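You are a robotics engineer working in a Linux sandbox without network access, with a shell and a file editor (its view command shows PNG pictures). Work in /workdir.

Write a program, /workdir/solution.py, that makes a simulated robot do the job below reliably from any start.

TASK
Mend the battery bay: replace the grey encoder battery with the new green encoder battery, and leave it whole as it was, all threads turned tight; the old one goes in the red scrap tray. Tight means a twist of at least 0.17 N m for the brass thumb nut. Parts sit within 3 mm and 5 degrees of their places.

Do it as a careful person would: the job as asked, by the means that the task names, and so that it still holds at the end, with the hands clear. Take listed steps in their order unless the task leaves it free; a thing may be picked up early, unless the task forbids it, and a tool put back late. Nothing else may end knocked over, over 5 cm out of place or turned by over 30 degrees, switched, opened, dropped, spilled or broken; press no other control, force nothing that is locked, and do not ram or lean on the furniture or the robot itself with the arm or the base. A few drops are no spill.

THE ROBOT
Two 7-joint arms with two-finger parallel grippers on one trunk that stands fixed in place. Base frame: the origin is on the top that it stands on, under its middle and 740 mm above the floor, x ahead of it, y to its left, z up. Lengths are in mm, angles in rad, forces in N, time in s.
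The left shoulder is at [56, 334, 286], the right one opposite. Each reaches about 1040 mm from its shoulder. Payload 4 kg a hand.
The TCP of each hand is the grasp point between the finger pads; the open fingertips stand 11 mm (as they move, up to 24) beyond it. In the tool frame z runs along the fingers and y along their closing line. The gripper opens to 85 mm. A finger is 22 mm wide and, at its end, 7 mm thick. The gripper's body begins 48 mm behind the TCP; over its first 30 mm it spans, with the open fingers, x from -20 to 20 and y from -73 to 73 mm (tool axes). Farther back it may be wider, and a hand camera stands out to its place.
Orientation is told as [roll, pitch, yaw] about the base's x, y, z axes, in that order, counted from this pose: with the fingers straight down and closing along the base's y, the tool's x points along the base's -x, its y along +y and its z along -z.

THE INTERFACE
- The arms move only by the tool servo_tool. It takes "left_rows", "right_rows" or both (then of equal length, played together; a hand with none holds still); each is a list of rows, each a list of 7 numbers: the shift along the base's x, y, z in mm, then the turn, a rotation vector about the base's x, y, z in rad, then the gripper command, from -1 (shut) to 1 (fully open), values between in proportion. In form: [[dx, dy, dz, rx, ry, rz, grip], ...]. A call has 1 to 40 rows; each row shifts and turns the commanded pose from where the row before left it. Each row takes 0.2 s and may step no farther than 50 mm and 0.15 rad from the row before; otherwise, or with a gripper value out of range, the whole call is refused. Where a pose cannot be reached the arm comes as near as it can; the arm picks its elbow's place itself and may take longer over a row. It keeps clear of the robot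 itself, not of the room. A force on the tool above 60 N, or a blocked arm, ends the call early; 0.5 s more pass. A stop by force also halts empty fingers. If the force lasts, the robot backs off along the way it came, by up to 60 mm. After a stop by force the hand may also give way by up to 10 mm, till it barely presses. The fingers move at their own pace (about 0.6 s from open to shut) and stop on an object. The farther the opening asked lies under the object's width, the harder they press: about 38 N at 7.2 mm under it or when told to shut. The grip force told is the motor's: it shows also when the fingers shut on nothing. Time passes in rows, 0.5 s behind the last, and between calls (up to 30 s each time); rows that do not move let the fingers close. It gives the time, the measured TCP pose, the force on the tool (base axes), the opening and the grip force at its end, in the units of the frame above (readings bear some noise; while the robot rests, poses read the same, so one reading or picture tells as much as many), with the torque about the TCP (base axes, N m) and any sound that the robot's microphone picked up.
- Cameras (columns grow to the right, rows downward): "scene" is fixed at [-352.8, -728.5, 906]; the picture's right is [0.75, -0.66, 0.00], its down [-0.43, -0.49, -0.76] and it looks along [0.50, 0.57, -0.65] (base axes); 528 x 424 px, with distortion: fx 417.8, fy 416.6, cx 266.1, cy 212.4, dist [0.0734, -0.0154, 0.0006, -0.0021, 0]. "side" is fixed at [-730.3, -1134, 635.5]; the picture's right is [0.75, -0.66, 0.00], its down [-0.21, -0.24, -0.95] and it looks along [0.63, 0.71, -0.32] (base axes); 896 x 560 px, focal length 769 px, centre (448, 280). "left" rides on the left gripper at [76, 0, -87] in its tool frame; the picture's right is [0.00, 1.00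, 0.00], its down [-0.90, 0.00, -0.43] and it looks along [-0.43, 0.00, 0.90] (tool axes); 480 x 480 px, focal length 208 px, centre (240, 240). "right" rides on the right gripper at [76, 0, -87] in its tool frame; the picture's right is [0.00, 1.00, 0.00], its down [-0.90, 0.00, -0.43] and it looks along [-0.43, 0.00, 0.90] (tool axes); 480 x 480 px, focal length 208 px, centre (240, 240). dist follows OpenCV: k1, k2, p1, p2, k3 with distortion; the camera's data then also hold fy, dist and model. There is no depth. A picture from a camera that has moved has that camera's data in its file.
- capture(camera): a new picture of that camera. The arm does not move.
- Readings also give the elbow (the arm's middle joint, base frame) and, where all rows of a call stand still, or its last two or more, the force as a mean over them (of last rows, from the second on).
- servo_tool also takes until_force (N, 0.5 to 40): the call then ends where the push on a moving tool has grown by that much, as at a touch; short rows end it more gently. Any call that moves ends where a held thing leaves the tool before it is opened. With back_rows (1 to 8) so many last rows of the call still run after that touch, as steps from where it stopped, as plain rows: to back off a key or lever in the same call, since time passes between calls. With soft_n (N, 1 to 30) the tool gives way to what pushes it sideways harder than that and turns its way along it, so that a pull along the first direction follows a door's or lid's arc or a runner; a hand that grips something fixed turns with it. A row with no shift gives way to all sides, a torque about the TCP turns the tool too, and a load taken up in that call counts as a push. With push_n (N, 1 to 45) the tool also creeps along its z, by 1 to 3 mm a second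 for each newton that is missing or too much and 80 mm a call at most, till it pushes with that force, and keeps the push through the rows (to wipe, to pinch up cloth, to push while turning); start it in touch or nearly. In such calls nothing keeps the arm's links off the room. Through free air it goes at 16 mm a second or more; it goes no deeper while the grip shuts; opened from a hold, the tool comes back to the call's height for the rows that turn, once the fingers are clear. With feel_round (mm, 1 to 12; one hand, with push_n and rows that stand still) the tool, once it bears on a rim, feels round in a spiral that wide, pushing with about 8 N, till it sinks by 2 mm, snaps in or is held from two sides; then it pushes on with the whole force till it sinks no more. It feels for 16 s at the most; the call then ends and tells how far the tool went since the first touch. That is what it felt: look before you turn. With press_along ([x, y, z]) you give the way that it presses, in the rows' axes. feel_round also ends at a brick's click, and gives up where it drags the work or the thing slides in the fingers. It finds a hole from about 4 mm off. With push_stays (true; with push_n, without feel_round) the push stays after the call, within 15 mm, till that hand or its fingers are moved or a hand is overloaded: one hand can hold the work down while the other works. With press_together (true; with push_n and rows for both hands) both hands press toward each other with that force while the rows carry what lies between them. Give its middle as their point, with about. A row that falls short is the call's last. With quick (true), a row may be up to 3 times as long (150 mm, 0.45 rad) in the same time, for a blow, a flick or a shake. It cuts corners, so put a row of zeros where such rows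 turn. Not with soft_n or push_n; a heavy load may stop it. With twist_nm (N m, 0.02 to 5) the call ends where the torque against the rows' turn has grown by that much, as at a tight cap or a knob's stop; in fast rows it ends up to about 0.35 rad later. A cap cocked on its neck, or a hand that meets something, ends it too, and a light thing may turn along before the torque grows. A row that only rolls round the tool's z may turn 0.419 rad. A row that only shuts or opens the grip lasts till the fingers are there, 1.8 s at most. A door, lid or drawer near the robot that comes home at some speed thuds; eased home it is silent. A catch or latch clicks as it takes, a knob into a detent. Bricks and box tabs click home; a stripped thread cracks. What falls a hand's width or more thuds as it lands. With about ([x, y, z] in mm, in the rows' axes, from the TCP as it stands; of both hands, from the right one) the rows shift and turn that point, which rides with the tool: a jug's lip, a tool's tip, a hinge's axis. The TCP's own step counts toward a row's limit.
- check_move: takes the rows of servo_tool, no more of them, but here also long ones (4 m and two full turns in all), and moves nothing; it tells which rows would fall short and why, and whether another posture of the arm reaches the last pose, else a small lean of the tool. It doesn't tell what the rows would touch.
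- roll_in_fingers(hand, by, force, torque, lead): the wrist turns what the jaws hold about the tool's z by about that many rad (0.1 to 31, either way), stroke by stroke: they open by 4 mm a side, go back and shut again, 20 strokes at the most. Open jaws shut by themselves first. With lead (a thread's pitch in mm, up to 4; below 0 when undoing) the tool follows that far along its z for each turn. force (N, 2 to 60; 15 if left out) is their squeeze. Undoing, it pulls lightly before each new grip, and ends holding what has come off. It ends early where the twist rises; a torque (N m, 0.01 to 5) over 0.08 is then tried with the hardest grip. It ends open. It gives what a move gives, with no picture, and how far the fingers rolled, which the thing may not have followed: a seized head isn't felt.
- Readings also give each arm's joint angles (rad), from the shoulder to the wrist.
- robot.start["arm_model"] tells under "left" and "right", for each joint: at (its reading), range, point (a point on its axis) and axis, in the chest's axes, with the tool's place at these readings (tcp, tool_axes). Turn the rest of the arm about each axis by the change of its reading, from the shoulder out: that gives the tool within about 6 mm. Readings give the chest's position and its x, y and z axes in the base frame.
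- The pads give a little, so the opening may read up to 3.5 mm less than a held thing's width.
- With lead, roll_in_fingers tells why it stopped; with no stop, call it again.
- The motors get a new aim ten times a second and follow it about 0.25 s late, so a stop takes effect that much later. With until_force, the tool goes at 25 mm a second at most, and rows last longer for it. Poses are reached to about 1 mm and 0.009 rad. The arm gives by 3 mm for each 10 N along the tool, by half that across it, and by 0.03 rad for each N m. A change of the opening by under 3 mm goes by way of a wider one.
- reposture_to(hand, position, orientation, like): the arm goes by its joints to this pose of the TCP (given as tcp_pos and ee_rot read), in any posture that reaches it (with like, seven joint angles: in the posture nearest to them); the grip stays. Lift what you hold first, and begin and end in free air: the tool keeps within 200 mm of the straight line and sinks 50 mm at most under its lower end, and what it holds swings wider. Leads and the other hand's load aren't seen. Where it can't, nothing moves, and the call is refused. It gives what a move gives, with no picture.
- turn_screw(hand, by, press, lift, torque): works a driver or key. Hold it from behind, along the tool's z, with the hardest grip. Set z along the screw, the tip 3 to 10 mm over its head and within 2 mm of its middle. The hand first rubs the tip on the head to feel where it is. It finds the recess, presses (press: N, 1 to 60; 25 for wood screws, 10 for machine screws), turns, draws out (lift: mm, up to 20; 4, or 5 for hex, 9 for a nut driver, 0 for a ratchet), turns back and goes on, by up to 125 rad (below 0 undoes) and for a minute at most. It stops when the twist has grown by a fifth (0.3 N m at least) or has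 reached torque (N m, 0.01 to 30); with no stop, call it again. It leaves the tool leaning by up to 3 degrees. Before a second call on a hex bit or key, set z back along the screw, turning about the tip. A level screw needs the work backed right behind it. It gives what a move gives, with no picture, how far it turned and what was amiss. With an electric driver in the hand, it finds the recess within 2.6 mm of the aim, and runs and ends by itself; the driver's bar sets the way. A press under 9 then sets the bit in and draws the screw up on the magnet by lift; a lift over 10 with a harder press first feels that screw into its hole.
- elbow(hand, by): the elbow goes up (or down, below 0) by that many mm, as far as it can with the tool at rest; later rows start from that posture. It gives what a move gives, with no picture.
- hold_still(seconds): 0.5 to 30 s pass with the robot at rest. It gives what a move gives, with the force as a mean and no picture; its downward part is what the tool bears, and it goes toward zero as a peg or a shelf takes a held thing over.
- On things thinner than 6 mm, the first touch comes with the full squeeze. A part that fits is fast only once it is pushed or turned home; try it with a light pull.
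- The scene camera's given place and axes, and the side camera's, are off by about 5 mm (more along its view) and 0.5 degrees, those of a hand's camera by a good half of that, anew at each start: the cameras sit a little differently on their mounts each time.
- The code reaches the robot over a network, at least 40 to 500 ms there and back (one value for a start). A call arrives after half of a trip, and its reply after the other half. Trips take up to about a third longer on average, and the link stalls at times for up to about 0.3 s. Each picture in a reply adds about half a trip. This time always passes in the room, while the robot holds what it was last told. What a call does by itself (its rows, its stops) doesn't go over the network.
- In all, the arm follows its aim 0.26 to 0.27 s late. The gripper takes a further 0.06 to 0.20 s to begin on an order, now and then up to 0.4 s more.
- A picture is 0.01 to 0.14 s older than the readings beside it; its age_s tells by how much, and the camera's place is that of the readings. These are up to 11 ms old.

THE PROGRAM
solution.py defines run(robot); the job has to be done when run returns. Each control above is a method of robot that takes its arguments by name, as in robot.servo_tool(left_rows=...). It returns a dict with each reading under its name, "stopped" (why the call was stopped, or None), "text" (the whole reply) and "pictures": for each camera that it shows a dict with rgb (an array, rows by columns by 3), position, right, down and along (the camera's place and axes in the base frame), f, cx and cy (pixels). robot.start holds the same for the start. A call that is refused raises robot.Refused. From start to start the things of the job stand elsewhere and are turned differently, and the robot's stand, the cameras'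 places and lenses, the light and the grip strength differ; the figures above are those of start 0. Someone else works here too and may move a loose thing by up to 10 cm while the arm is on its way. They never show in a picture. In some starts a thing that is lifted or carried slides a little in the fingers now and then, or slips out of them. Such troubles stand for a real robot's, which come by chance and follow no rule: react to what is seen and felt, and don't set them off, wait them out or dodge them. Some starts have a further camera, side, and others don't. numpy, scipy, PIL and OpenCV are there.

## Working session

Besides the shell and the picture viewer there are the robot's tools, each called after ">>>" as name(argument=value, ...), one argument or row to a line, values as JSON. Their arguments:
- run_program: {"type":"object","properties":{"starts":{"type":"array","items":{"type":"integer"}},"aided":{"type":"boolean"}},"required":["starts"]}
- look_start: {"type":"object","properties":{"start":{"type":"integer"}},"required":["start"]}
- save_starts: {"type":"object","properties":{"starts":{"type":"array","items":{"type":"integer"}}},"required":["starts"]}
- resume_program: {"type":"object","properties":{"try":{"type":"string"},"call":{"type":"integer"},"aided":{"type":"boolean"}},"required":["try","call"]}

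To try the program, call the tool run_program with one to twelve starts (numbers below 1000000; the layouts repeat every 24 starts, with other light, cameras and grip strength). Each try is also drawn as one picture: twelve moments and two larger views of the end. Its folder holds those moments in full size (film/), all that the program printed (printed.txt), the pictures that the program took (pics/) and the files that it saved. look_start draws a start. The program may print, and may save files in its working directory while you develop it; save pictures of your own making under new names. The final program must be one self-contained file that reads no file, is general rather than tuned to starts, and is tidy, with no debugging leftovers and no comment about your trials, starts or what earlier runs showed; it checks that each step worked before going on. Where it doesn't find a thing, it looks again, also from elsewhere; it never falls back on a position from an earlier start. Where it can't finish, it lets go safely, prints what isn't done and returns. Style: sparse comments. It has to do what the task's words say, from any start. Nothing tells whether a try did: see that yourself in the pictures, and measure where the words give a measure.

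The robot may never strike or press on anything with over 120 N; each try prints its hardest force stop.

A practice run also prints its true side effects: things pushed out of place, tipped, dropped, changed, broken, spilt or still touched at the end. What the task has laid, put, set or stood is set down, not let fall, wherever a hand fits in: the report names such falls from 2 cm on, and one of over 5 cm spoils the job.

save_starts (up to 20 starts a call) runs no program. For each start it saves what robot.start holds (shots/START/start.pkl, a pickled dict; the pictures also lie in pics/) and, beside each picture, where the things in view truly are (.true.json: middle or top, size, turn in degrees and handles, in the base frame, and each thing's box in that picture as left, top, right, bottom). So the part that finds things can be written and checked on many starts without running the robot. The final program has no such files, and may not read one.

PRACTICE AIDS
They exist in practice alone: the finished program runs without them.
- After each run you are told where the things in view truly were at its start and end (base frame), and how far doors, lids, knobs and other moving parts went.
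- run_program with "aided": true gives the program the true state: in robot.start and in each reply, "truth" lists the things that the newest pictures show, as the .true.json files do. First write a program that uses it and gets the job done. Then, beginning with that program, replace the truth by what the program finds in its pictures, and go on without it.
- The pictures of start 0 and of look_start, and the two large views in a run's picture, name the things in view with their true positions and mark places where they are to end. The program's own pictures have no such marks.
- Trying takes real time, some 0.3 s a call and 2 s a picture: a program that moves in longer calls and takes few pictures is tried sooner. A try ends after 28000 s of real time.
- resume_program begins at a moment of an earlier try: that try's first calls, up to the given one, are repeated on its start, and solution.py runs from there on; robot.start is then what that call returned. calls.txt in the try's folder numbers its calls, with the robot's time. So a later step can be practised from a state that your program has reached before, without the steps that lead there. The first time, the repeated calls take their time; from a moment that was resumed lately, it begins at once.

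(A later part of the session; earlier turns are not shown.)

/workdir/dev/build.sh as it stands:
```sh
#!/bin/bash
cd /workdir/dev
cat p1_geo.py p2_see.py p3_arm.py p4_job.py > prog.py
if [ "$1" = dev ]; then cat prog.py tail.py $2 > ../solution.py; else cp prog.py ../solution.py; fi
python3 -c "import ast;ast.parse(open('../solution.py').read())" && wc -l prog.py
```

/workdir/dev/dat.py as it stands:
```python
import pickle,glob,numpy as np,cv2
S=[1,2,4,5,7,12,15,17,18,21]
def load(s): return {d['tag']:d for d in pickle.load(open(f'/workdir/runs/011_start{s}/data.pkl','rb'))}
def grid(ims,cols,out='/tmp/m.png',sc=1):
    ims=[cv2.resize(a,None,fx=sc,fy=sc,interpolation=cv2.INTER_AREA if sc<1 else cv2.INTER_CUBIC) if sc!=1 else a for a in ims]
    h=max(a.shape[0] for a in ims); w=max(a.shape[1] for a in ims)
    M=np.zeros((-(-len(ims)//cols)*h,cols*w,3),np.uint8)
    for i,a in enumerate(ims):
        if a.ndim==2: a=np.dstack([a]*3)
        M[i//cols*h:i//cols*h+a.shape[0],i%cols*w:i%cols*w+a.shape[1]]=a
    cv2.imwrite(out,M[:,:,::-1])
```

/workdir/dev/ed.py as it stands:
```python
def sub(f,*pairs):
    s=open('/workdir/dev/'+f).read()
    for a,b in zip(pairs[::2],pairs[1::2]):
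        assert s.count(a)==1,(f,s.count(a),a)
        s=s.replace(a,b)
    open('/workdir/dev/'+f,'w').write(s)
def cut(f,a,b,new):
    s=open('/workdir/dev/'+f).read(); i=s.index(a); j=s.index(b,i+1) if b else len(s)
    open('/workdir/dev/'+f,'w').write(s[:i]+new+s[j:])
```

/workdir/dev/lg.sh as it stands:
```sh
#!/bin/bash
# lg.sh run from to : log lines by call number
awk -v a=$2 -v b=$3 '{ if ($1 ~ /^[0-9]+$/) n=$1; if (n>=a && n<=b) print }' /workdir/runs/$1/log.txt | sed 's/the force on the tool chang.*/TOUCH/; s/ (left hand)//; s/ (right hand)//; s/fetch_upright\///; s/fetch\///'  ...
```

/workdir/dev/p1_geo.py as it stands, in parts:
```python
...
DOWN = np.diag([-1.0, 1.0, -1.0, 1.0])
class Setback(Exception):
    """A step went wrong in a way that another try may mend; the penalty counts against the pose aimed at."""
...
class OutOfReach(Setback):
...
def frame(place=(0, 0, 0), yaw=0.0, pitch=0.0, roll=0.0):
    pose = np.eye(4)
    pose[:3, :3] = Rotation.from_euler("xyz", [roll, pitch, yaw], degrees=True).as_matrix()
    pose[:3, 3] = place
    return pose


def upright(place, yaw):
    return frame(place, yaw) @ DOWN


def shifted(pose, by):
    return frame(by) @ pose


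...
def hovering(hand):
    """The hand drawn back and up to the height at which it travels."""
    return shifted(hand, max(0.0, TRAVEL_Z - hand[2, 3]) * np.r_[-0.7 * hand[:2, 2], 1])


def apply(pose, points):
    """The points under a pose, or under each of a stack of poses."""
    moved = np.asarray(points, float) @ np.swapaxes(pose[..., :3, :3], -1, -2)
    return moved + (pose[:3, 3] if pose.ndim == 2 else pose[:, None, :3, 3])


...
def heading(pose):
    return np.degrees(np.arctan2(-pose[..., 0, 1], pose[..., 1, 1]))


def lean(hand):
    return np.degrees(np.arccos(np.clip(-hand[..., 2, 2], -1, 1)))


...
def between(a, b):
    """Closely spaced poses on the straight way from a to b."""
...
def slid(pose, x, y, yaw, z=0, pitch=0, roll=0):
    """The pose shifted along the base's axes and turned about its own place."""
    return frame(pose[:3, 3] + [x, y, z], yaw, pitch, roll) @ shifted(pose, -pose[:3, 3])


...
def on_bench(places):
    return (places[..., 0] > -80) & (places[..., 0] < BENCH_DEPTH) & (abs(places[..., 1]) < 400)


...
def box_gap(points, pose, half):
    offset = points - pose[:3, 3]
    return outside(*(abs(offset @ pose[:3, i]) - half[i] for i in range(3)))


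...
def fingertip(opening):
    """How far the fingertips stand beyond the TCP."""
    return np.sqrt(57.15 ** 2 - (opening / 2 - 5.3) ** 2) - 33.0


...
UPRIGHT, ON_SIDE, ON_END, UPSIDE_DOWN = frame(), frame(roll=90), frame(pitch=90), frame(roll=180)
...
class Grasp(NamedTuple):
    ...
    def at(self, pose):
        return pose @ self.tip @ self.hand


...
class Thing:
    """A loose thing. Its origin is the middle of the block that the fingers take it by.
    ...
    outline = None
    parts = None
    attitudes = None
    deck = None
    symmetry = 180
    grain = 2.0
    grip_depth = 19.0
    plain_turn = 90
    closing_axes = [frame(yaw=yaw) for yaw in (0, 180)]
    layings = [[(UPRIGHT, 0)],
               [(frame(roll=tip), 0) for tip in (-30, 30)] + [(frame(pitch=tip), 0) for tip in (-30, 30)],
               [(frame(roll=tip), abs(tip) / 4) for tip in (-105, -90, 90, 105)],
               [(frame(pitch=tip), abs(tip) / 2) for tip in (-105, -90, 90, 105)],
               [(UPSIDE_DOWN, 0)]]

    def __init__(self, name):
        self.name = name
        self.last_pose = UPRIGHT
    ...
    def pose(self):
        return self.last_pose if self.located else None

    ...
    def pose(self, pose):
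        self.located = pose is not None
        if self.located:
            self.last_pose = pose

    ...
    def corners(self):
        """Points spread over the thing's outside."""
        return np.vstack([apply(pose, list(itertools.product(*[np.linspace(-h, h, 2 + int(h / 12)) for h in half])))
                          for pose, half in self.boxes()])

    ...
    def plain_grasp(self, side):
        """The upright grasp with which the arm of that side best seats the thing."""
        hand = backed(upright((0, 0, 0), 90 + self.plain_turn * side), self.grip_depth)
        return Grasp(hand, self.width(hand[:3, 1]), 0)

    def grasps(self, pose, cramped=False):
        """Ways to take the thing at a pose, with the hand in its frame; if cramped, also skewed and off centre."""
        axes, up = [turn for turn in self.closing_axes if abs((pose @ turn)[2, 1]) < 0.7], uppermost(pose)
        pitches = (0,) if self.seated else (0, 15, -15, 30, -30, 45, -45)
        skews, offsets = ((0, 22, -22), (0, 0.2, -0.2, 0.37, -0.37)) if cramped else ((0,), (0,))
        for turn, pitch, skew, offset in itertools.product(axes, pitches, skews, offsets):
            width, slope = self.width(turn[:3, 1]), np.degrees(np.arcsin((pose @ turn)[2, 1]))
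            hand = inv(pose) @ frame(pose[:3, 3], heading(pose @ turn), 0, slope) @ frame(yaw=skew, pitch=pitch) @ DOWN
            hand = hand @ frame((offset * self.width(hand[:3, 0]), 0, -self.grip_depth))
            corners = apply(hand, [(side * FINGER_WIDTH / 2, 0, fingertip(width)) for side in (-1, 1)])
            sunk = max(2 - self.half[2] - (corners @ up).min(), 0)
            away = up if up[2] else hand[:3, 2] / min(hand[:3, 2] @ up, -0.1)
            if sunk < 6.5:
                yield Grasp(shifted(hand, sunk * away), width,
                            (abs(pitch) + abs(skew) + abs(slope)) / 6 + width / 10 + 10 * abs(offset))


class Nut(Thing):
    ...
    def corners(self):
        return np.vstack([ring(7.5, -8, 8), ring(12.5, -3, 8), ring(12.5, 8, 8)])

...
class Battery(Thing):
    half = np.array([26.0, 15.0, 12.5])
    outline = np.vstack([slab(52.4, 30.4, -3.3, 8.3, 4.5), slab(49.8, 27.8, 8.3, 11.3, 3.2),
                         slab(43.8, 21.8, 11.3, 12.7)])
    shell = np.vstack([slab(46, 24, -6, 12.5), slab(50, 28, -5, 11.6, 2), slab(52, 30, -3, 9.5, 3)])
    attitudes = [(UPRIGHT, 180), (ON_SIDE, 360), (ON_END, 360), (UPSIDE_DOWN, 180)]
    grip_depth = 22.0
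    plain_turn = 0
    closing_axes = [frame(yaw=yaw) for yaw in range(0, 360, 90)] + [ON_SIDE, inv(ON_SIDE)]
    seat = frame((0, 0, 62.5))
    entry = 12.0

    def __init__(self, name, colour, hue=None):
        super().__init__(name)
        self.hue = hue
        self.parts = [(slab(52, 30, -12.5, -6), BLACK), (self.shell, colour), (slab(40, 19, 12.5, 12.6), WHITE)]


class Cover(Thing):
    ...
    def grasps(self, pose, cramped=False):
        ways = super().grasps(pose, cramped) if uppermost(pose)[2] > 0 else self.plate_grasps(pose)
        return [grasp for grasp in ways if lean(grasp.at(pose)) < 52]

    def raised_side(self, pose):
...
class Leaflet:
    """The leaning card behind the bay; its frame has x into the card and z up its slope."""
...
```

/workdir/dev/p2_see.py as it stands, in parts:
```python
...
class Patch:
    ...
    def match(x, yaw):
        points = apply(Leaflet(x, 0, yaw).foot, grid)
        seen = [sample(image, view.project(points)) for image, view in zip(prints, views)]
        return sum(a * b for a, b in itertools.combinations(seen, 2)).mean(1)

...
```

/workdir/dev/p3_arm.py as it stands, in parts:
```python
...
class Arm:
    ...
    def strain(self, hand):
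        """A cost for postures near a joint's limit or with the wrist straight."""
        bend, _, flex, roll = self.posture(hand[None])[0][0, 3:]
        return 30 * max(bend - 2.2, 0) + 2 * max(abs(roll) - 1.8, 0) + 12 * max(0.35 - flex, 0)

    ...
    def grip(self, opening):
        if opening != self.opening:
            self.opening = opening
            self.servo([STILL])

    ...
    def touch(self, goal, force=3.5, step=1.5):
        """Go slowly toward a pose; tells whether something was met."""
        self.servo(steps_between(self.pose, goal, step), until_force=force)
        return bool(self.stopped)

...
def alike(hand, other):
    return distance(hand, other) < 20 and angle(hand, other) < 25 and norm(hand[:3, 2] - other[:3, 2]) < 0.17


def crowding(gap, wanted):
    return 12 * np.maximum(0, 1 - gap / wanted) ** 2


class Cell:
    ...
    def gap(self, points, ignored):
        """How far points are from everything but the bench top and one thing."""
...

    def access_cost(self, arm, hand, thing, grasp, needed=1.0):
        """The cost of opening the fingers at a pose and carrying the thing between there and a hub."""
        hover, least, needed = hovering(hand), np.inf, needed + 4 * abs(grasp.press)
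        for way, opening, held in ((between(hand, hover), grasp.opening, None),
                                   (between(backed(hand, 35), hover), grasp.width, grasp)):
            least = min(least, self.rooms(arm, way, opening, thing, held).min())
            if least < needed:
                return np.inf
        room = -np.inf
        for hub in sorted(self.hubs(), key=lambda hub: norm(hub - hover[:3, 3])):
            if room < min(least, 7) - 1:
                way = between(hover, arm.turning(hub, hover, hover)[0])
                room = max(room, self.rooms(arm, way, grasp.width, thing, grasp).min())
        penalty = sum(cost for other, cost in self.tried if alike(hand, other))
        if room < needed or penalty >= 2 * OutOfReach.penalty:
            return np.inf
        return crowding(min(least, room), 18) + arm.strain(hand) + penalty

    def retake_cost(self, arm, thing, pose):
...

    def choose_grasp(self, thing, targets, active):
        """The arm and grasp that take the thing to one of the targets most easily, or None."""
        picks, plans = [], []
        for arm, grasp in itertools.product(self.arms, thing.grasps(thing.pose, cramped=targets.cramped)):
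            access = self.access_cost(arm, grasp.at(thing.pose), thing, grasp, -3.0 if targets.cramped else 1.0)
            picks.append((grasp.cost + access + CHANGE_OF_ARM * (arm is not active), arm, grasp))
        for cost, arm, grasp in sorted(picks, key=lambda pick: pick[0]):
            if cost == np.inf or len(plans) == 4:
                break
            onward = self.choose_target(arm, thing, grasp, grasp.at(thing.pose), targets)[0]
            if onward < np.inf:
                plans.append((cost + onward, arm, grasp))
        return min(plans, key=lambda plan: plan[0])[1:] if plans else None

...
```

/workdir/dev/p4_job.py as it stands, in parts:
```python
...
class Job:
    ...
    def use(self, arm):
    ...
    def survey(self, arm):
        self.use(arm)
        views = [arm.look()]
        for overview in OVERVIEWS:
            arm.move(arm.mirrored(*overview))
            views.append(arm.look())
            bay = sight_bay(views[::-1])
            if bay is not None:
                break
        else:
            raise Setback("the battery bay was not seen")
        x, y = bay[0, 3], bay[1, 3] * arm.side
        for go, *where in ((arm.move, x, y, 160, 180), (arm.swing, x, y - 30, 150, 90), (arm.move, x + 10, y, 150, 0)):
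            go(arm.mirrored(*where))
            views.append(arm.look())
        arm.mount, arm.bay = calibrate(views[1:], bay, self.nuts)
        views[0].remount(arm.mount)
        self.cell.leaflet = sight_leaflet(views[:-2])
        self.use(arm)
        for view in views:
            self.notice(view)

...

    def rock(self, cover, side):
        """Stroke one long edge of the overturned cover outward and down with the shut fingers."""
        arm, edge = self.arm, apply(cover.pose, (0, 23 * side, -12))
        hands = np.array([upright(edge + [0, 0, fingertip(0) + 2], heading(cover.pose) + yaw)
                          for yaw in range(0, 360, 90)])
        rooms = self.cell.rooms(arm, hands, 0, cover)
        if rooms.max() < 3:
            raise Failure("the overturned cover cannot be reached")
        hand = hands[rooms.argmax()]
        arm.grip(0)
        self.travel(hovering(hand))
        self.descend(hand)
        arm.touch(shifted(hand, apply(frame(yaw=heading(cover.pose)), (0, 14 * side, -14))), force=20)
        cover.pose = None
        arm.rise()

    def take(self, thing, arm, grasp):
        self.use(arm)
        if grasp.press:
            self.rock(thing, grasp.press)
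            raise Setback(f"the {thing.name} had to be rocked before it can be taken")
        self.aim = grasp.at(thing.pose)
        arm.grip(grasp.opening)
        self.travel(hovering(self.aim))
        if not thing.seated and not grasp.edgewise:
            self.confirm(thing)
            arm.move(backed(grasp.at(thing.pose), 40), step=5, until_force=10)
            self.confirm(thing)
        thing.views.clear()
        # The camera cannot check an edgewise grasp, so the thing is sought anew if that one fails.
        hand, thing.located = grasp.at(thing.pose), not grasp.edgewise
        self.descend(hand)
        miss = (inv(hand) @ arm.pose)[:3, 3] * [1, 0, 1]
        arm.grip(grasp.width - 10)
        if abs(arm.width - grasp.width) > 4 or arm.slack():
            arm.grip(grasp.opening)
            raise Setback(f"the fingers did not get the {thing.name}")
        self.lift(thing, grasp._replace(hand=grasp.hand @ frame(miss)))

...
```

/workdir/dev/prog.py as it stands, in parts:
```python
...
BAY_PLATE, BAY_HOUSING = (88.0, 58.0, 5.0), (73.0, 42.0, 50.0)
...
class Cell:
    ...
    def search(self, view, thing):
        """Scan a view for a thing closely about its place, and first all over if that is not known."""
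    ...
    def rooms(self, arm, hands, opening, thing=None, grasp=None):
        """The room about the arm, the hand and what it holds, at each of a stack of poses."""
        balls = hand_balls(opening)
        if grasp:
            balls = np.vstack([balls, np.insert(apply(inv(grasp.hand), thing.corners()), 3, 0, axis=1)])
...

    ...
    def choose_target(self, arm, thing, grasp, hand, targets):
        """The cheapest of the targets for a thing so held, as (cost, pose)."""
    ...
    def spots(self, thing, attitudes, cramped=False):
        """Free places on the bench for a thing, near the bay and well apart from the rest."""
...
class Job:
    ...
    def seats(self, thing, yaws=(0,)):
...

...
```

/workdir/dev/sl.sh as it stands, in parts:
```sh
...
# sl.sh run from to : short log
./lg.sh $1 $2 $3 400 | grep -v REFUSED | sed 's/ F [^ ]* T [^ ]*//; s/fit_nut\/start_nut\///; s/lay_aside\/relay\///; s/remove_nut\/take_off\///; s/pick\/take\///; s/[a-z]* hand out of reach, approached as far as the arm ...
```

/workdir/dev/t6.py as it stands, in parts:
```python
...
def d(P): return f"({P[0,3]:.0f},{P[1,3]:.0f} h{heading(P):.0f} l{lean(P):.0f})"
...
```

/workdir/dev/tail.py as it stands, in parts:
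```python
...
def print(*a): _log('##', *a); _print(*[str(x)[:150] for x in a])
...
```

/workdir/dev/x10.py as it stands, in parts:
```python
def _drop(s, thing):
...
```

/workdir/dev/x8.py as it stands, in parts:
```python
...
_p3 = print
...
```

```bash
cd /workdir/dev; ./lg.sh 030_start2 226 262 400 | grep -v -E "REFUSED|glide|tuck|walk|tray|green b" | sed -E 's/ q [^ ]* / /; s/ T [^ ]* / /; s/ [a-z_]+(\/[a-z_<>]+)*\/([a-z_]+\/[a-z_]+) / \2 /; s/ (red|scr)\[[^ ]*//g; s/ gre.115.*//' | cut -c1-150; grep -B2 "fell short" ../runs/030_start1/log.txt | cut -c1-330 | sed -E 's/ F [^ ]* T [^ ]* / /; s/ [a-z_]+(\/[a-z_<>]+)*\/([a-z_]+\/[a-z_]+\/[a-z_]+\/[a-z_]+) / \2 /'
```

```text
226 t576 L descend/move p 101.8,-218.6,45.9 r 0.3,-0.2,-139.0 e88 F -0.5,0.1,0.4 w 0.2 
227 t579 L rock/touch p 90.2,-228.7,31.8 r -0.4,0.2,-139.0 e84 F -0.4,0.3,0.5 w 0.2 
228 t581 L rise/move p 90.0,-229.4,67.1 r -0.4,0.1,-139.0 e81 F -0.3,-0.2,0.9 w 0.2  left hand out of reach, approached as far as the arm can: row 3 (
229 t582 L rise/move p 89.9,-229.3,70.0 r -0.4,0.1,-139.0 e80 F 0.0,-0.5,0.0 w 0.2  left hand out of reach, approached as far as the arm can: row 1 (r
## Setback: the cover had to be rocked before it can be taken
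230 t583 L rise/move p 89.9,-229.3,69.8 r -0.4,0.2,-139.0 e80 F -0.6,1.1,-0.2 w 0.2  left hand out of reach, approached as far as the arm can: row 1 (
231 t585 L rise/move p 90.1,-228.0,152.3 r -0.4,0.1,-138.9 e79 F -0.1,0.0,-1.1 w 0.2 
232 look_round/look PIC cov[116,-212,12]y117.0t139 gre[27,-121,13]y103.0t0 bra[36,-160,8]y-19.0t0 bra[135,-236,11]y-26.0t37
     sight cover 0.84 [ 117.8 -211.     9.9] 116.8 up [ 0.  -0.7 -0.8] 2.0s
233 t591 L take/grip p 89.6,-228.1,152.2 r -0.3,-0.2,-139.0 e80 F -0.4,0.2,0.4 w 55.2 
235 t600 L travel/swing p 115.7,0.3,151.8 r -0.3,0.0,116.8 e90 F 0.4,0.3,-0.6 w 55.2 
239 t608 L descend/move p 112.8,-178.6,73.0 r 24.8,-0.3,116.7 e209 F -0.1,0.4,-0.5 w 55.2 
240 t611 L descend/touch p 104.7,-184.8,52.1 r 25.3,-0.1,116.7 e214 F 0.6,-0.8,-0.7 w 55.2 
241 t612 L descend/move p 103.1,-184.8,52.1 r 25.0,0.4,117.2 e211 F 0.6,-0.6,-0.4 w 55.2 
242 t613 L descend/move p 104.1,-184.1,52.2 r 24.8,-0.3,116.7 e212 F 1.0,-0.1,-0.6 w 55.2 
243 t614 L take/grip p 103.2,-184.6,54.1 r 25.2,-0.3,116.7 e213 F -0.7,0.6,3.5 w 6.1 
244 t616 L lift/grip p 103.7,-184.2,53.8 r 25.1,0.1,116.8 e212 F 0.7,-0.6,3.5 w 6.1 
245 t618 L rise/move p 129.8,-170.6,150.7 r 24.9,0.1,116.7 e192 F -0.4,0.0,-1.6 w 4.7 
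246 t619 L check_load/grip p 129.6,-170.5,150.2 r 24.9,0.0,116.7 e192 F 0.0,-0.1,-1.8 w 4.7 
250 t626 L travel/swing p 129.5,-170.5,149.9 r 0.1,-0.2,60.0 e104 F 1.1,-0.1,-0.8 w 4.7 
254 set_down/look PIC cov[83,-191,116]y60.0t69 gre[27,-121,13]y103.0t0 bra[36,-160,8]y-19.0t0 bra[142,-233,8]y-25.0t0
## Setback: something on the bench has been moved
258 t637 L travel/swing p 79.9,-154.7,151.5 r 0.1,-0.2,40.1 e81 F -0.1,0.3,-1.3 w 4.7 
262 set_down/look PIC cov[51,-208,117]y40.0t68 gre[27,-121,13]y103.0t0 bra[36,-160,8]y-19.0t0 bra[142,-233,8]y-25.0t0
220 t533 L <lambda>/_flip/_drop/pick/take/descend/move p 83.0,-241.0,74.5 r 22.2,-19.4,-70.5 q -0.0,0.7,0.9,2.0 e2 w 27.4  left hand out of reach, approached as far as the arm can: row 1 (row 1: the arm would meet the robot's body; short by 4.0 mm and 0.017 rad)
221 t534 L <lambda>/_flip/_drop/pick/take/descend/move p 83.0,-241.0,74.4 r 22.2,-19.4,-70.5 q -0.0,0.7,0.9,2.0 e2 w 27.4  left hand out of reach, approached as far as the arm can: row 1 (row 1: the arm would meet the robot's body; short by 3.0 mm and 0.017 rad)
## Setback: the left hand fell short of its goal
--
230 t553 L <lambda>/_flip/_drop/pick/take/descend/touch p 86.3,-240.3,65.1 r 22.4,-19.7,-72.2 q -0.0,0.8,0.8,2.0 e0 w 27.4  left hand out of reach, approached as far as the arm can: row 5 (row 5: the arm would meet the robot's body; short by 3.0 mm and 0.0 rad)
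231 t554 L <lambda>/_flip/_drop/pick/take/descend/move p 86.3,-240.3,65.1 r 22.4,-19.7,-72.2 q -0.0,0.8,0.8,2.0 e0 w 27.4  left hand out of reach, approached as far as the arm can: row 1 (row 1: the arm would meet the robot's body; short by 24.0 mm and 0.017 rad)
## Setback: the left hand fell short of its goal
```

```bash
cd /workdir/dev; ./lg.sh 030_start2 262 272 400 | grep -v -E "REFUSED|glide|tuck|walk|tray|green b" | sed -E 's/ q [^ ]* / /; s/ T [^ ]* / /; s/ [a-z_]+(\/[a-z_<>]+)*\/([a-z_]+\/[a-z_]+) / \2 /; s/ (red|scr)\[[^ ]*//g; s/ gre.115.*//' | cut -c1-150; grep "^228 " ../runs/030_start2/log.txt | sed 's/.*w 0.2//'
```

```text
262 set_down/look PIC cov[51,-208,117]y40.0t68 gre[27,-121,13]y103.0t0 bra[36,-160,8]y-19.0t0 bra[142,-233,8]y-25.0t0
263 t642 L set_down/move p 68.8,-181.4,85.8 r -21.7,-0.1,39.6 e-10 F 0.2,-0.2,-0.4 w 4.7 
264 t646 L set_down/touch p 76.3,-190.7,59.7 r -21.8,0.5,39.5 e-13 F 0.0,-0.8,-0.3 w 4.7 STOP row 17: TOUCH
265 t648 L release/grip p 76.1,-190.0,60.0 r -22.2,0.3,39.6 e-15 F -0.6,-0.5,0.2 w 55.6 
266 t650 L rise/move p 60.7,-169.9,152.7 r -22.2,0.3,39.5 e5 F 0.2,0.1,-0.4 w 55.6 
267 set_down/look PIC cov[56,-211,10]y38.0t0 gre[27,-121,13]y103.0t0 bra[36,-160,8]y-19.0t0 bra[142,-233,8]y-25.0t0
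     sight cover 0.83 [  56.8 -211.2   12. ] -141.9 up [0. 0. 1.] 6.7s
268 t658 L take/grip p 61.1,-170.1,152.4 r -22.2,0.3,39.6 e3 F 0.0,-0.2,-0.5 w 27.5 
  left hand out of reach, approached as far as the arm can: row 3 (row 3: the arm would meet the other arm; short by 16.0 mm and 0.0 rad)
```

```bash
cd /workdir/dev; export OMP_NUM_THREADS=1; cat > k1.py <<'E'
from t6 import *
import re
K=np.array([(0,50,-42,79),(0,-50,-42,79),(46,0,-108,103),(0,0,-93,113),(0,0,-200,113),(0,0,-310,113)])
J=Job(rb); C=J.cell; C.bay=frame((115,0,0),-90); C.leaflet=Leaflet(300,0,0); ok=[]; seen=set()
for f in sorted(glob.glob('/workdir/runs/0[23]*/log.txt')):
    for l in open(f):
        m=re.match(r'(\d+) t\d+ ([LR]) \S+ p (\S+) r (\S+) .* w (\S+)',l)
        if not m: continue
        H=frame(eval(m[3]),*eval(m[4])[::-1])@DOWN; P=apply(H,K[:,:3]); arm=J.arms[m[2]=='L']
        g=np.min([norm(P[:,:2]-a.shoulder[:2],axis=1)-K[:,3] for a in J.arms],0)
        key=(f,tuple((H[:3,3]/20).round()))
        if g.min()>30 and 'would meet' not in l or key in seen: continue
        seen.add(key); room=C.rooms(arm,H[None],float(m[5]))[0]
        s=f"{f.split('/')[3]} {m[1]} {m[2]} {d(H)} z{H[2,3]:.0f} {g.round().astype(int)} room {room:.0f}"
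        if 'would meet' in l: print('X',s,re.search('would meet ([^;]*)',l)[1])
        elif g.min()<3: ok.append((g.min(),s))
for g,s in sorted(ok)[:12]: print('ok',s)
E
python3 k1.py | cut -c1-150
```

```text
X 022_start3 496 L (-10,-190 h30 l43) z150 [128  29  82  53  89 144] room 2 the robot's body
X 022_start38 115 L (151,-325 h-158 l15) z61 [47 20 59  2 29 57] room 16 the robot's body
X 022_start38 183 L (148,-311 h58 l30) z61 [  6  63  -3  14  62 114] room 4 the robot's body
X 022_start9 484 L (-11,-196 h30 l45) z143 [124  25  81  50  91 150] room 0 the robot's body
X 027_start10 209 L (129,-223 h120 l0) z153 [ 7 95 11 15 15 15] room 2 the other arm
X 028_start7 313 L (79,-61 h-23 l8) z152 [240 147 192 161 168 175] room -0 the robot's body
X 030_start2 228 L (90,-229 h-139 l0) z67 [ 10  59  42  -9  -9 -10] room -8 the other arm
X 030_start2 229 L (90,-229 h-139 l0) z70 [ 10  59  42  -9  -9 -10] room -8 the other arm
ok 022_start3 454 L (121,-240 h140 l30) z29 [-13  82   9  10  43  86] room 1
ok 022_start3 477 L (113,-226 h153 l30) z29 [-9 89 15 13 40 80] room 2
ok 030_start2 233 L (90,-228 h-139 l0) z152 [11 60 44 -7 -7 -7] room 2
ok 030_start1 227 L (86,-241 h-64 l29) z66 [48  5 51 -6 28 72] room 9
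ok 030_start1 238 L (97,-243 h-63 l31) z44 [53  0 50 -6 29 75] room 6
ok 022_start3 453 L (114,-232 h140 l30) z49 [-5 87 13 16 50 93] room 9
ok 030_start1 216 L (80,-240 h-63 l29) z79 [47  7 53 -5 30 74] room 10
ok 022_start3 476 L (101,-219 h153 l30) z49 [-4 92 17 18 49 90] room 9
ok 026_start45 336 L (166,-297 h-30 l15) z27 [78 12 -3 15 37 62] room 7
ok 022_start3 451 L (107,-228 h141 l30) z62 [ -2  87  13  19  55 101] room 13
ok 028_start7 236 L (40,-244 h-63 l15) z34 [41 22 56 -1 26 54] room 18
ok 022_start38 181 L (149,-308 h58 l30) z66 [  9  64  -1  16  65 117] room 5
```

```bash
cd /workdir/dev; export OMP_NUM_THREADS=1; python3 - <<'E'
from ed import *
cut('p4_job.py','''        arm, edge = self.arm, apply(cover.pose''','''        arm.grip(0)''','''        arm, hand = self.arm, self.cell.choose_press(self.arm, cover, side)
''')
sub('p4_job.py','''        arm.touch(shifted(hand, apply(frame(yaw=heading(cover.pose)), (0, 14 * side, -14))), force=20)
        cover.pose = None
''','''        stroke, cover.pose = apply(frame(yaw=heading(cover.pose)), (0, 14 * side, -14)), None
        arm.touch(shifted(hand, stroke), force=20)
''','''        self.use(arm)
        if grasp.press:
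            self.rock(thing, grasp.press)
            raise Setback(f"the {thing.name} had to be rocked before it can be taken")
        self.aim = grasp.at(thing.pose)
''','''        if grasp.press:
            self.rock(thing, arm, grasp.press)
            raise Setback(f"the {thing.name} had to be rocked before it can be taken")
        self.use(arm)
        self.aim = grasp.at(thing.pose)
''','def rock(self, cover, side):','def rock(self, cover, arm, side):',
'''        arm, hand = self.arm, self.cell.choose_press(self.arm, cover, side)
''','''        self.aim = hand = self.cell.choose_press(arm, cover, side)
        self.use(arm)
''')
sub('p3_arm.py','''    def choose_grasp(self, thing, targets, active):''','''    def choose_press(self, arm, cover, side):
        """The pose from which the shut fingers can rock the overturned cover toward a side, or None."""
        hands = np.array([upright(apply(cover.pose, (x, 23 * side, -12)) + [0, 0, fingertip(0) + 2],
                                  heading(cover.pose) + yaw) for x in (0, 12, -12) for yaw in range(0, 360, 90)])
        rooms = [min(self.rooms(arm, between(hand, hovering(hand)), 0, cover).min(), 12) - self.penalty(hand) / 4
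                 for hand in hands]
        landing = apply(cover.pose, [(x, 26 * side, 0) for x in range(-65, 66, 10)])
        return hands[np.argmax(rooms)] if min(max(rooms), self.gap(landing, cover).min()) > 0 else None

    def choose_grasp(self, thing, targets, active):''',
'''            if cost == np.inf or len(plans) == 4:
                break
''','''            if cost == np.inf or len(plans) == 4:
                break
            if grasp.press and self.choose_press(arm, thing, grasp.press) is None:
                continue
''','''        penalty = sum(cost for other, cost in self.tried if alike(hand, other))
        if room < needed or penalty >= 2 * OutOfReach.penalty:
            return np.inf
        return crowding(min(least, room), 18) + arm.strain(hand) + penalty
''','''        if room < needed or self.penalty(hand) >= 2 * OutOfReach.penalty:
            return np.inf
        return crowding(min(least, room), 18) + arm.strain(hand) + self.penalty(hand)
''','''    def access_cost(self,''','''    def penalty(self, hand):
        return sum(cost for other, cost in self.tried if alike(hand, other))

    def access_cost(self,''')
sub('p1_geo.py','''        return [grasp for grasp in ways if lean(grasp.at(pose)) < 52]
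''','''        return [grasp for grasp in ways if lean(grasp.at(pose)) < 52 and (cramped or abs(grasp.hand[0, 1]) < 0.5)]
''','''    def grasps(self, pose, cramped=False):
        ways =''','''    def grasps(self, pose, cramped=False):
        """Across the handle, if cramped also along it; by the plate where the handle does not face upward."""
        ways =''','''    closing_axes = [frame(yaw=yaw) for yaw in (0, 180)]
''','''    closing_axes = [frame(yaw=yaw) for yaw in range(0, 360, 90)]
''','''    closing_axes = [frame(yaw=yaw) for yaw in range(0, 360, 90)] + [ON_SIDE, inv(ON_SIDE)]
''','''    closing_axes = Thing.closing_axes + [ON_SIDE, inv(ON_SIDE)]
''')
E
./build.sh dev x10.py
cat > m1.py <<'E'
import glob,re,numpy as np
for f in sorted(glob.glob('/workdir/runs/0[123]*/log.txt')):
    last={}; 
    for l in open(f):
        if 'PIC' in l and 'confirm' in l or 'PIC' in l:
            T=re.findall(r'(cov|gre|bra|scr)\[(-?\d+),(-?\d+),(\d+)\]y(-?[\d.]+)',l); cur={}
            for k,x,y,z,a in T: cur.setdefault(k,[]).append((int(x),int(y),int(z),float(a)))
            if 'confirm' in l or 'set_down' in l:
                for k in cur:
                    if k in last and len(last[k])==len(cur[k]):
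                        for a,b in zip(last[k],cur[k]):
                            dd=np.hypot(a[0]-b[0],a[1]-b[1])
                            if a[2]==b[2]<15 and dd>22 and not moved: print(f.split('/')[3],k,a,b,round(dd))
            last=cur; moved=False
        elif 'release' in l or 'slipped' in l: moved=True
E
python3 m1.py | awk '{print}' | cut -c1-100 | tail -45
```

```text
1714 prog.py
012_start18 gre (109, -195, 13, 143.0) (130, -248, 13, 147.0) 57
015_start1 gre (7, -244, 13, -95.0) (102, -230, 13, -99.0) 96
015_start9 bra (36, -127, 8, 90.0) (-24, -80, 8, 91.0) 76
019_start18 bra (85, -129, 8, 142.0) (107, -195, 8, 142.0) 70
019_start18 bra (107, -195, 8, 142.0) (116, -222, 8, 141.0) 28
019_start4 bra (131, -207, 8, 91.0) (74, -192, 8, 91.0) 59
021_start24 gre (43, -235, 13, -67.0) (60, -160, 13, -66.0) 77
022_start35 gre (42, -136, 13, -105.0) (-1, -131, 13, -106.0) 43
022_start35 gre (-1, -131, 13, -106.0) (-48, -125, 13, -107.0) 47
025_start3 bra (112, -129, 8, 52.0) (34, -159, 8, 53.0) 84
026_start43 gre (112, -187, 13, -163.0) (158, -242, 13, -166.0) 72
026_start43 gre (158, -242, 13, -166.0) (173, -259, 13, -165.0) 23
026_start45 bra (130, -209, 8, 94.0) (161, -295, 8, 94.0) 91
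027_start1 gre (7, -244, 13, -95.0) (-70, -246, 13, -94.0) 77
027_start4 gre (88, -133, 13, 97.0) (83, -232, 13, 101.0) 99
029_start15 cov (104, -177, 10, -173.0) (37, -189, 10, -172.0) 68
030_start2 cov (56, -211, 10, 38.0) (34, -274, 10, 39.0) 67
```

```bash
cd /workdir/dev; export OMP_NUM_THREADS=1; cat > t17.py <<'E'
# mover MC on the real layouts
from t6 import *
import collections
rng=np.random.default_rng(int(sys.argv[1])); tot=collections.Counter(); t00=time.time()
for s in list(S)[int(sys.argv[1])%2::2]:
    D=load(s); T={t['name']:t for x in D.values() for t in x['truth']}; L=T['battery leaflet']; g=T['green encoder battery']; tr=T['red scrap tray']; bx=T['battery cover']['centre'][0]
    J=Job(rb); C=J.cell; C.bay=frame((bx,0,0),-90); C.leaflet=Leaflet(L['centre'][0]-60+L['centre'][1]*np.tan(np.radians(L['yaw']+90)),L['centre'][1],L['yaw']+90)
    J.new.pose=frame((*g['centre'][:2],12.5),g['yaw']); J.tray.pose=frame((*tr['top'][:2],12.5),tr['yaw']); arm=J.arms[1]
    for o in [J.cover]+J.nuts:
        o.seated=False
        for a,cr in itertools.product(J.arms[::-1],(False,True)):
            if o.pose is None: o.pose=C.choose_target(a,o,o.plain_grasp(a.side),upright((0,0,0),180),C.spots(o,Thing.layings[0],cr))[1]
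    for t in [J.new,J.cover]+J.nuts:
        home=t.pose; n=0
        for _ in range(60):
            a=rng.uniform(0,7); t.pose=slid(home,*(rng.uniform(57,100)*np.array([np.cos(a),np.sin(a)])),0); pl=t.pose[:3,3]; h=heading(t.pose)
            P=apply(t.pose,t.corners())
            if min(C.gap(P,t).min(),box_gap(P,C.bay,BAY_PLATE).min())<0 or not on_bench(pl): continue
            n+=1; out=[]
            for hop in range(4):
                if C.choose_grasp(t,J.seats(t,range(0,360,30) if t in J.nuts else [0]),arm): out.append('SEAT'); break
                for cr in (False,True):
                    Sp=C.spots(t,t.layings[0],cr); p=C.choose_grasp(t,Sp,arm)
                    if p: break
                else: out.append('STUCK'); break
                a2,g=p; P=C.choose_target(a2,t,g,g.at(t.pose),Sp)[1]; out.append(f'{a2.name[0]}{"C"*cr}{d(g.at(t.pose))}>{d(P@g.hand)}'); t.pose=P
            tot[t.name[-5:],out[-1][:5]]+=1
            if out[-1]!='SEAT': print(s,bx,t.name,pl.round(),round(h),'leaf',round(float(box_gap(pl,C.leaflet.pose,C.leaflet.half))),*out[:2],flush=True)
            if n==int(sys.argv[2]): break
        t.pose=C.bay@t.seat; t.seated=True
    if time.time()-t00>500: break
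print(s,tot)
E
(timeout 575 python3 t17.py 0 3 > /tmp/o0 2>&1 & timeout 575 python3 t17.py 1 3 > /tmp/o1 2>&1; wait); cat /tmp/o0 /tmp/o1 | cut -c1-250
```

```text
18 Counter({('b nut', 'SEAT'): 30, ('ttery', 'SEAT'): 15, ('cover', 'SEAT'): 15})
21 Counter({('b nut', 'SEAT'): 30, ('ttery', 'SEAT'): 15, ('cover', 'SEAT'): 15})
```

```bash
cd /workdir/dev; export OMP_NUM_THREADS=1; (timeout 575 python3 t15.py 3 14 > /tmp/o0 2>&1 & timeout 575 python3 t17.py 3 14 > /tmp/o1 2>&1; wait); cat /tmp/o0 /tmp/o1 | cut -c1-170; ./build.sh dev x8.py
```

```text
165 180 [ 171. -216.    0.] 170 leaf 79 lCw46(171,-216 h170 l0)>2(149,-208 h150 l0) rock-1 lCw5(146,-214 h150 l25)>1(55,-212 h30 l22) lCw34.0(63,-226 h-60 l15)>0(134,-203
Counter({('SEAT', 3): 6, ('SEAT', 4): 4, ('SEAT', 2): 3, ('SEAT', 5): 1})
2 115.0 left thumb nut [ 181. -293.    8.] 60 leaf 19 STUCK
21 Counter({('b nut', 'SEAT'): 139, ('cover', 'SEAT'): 63, ('ttery', 'SEAT'): 49, ('b nut', 'STUCK'): 1})
1714 prog.py
```

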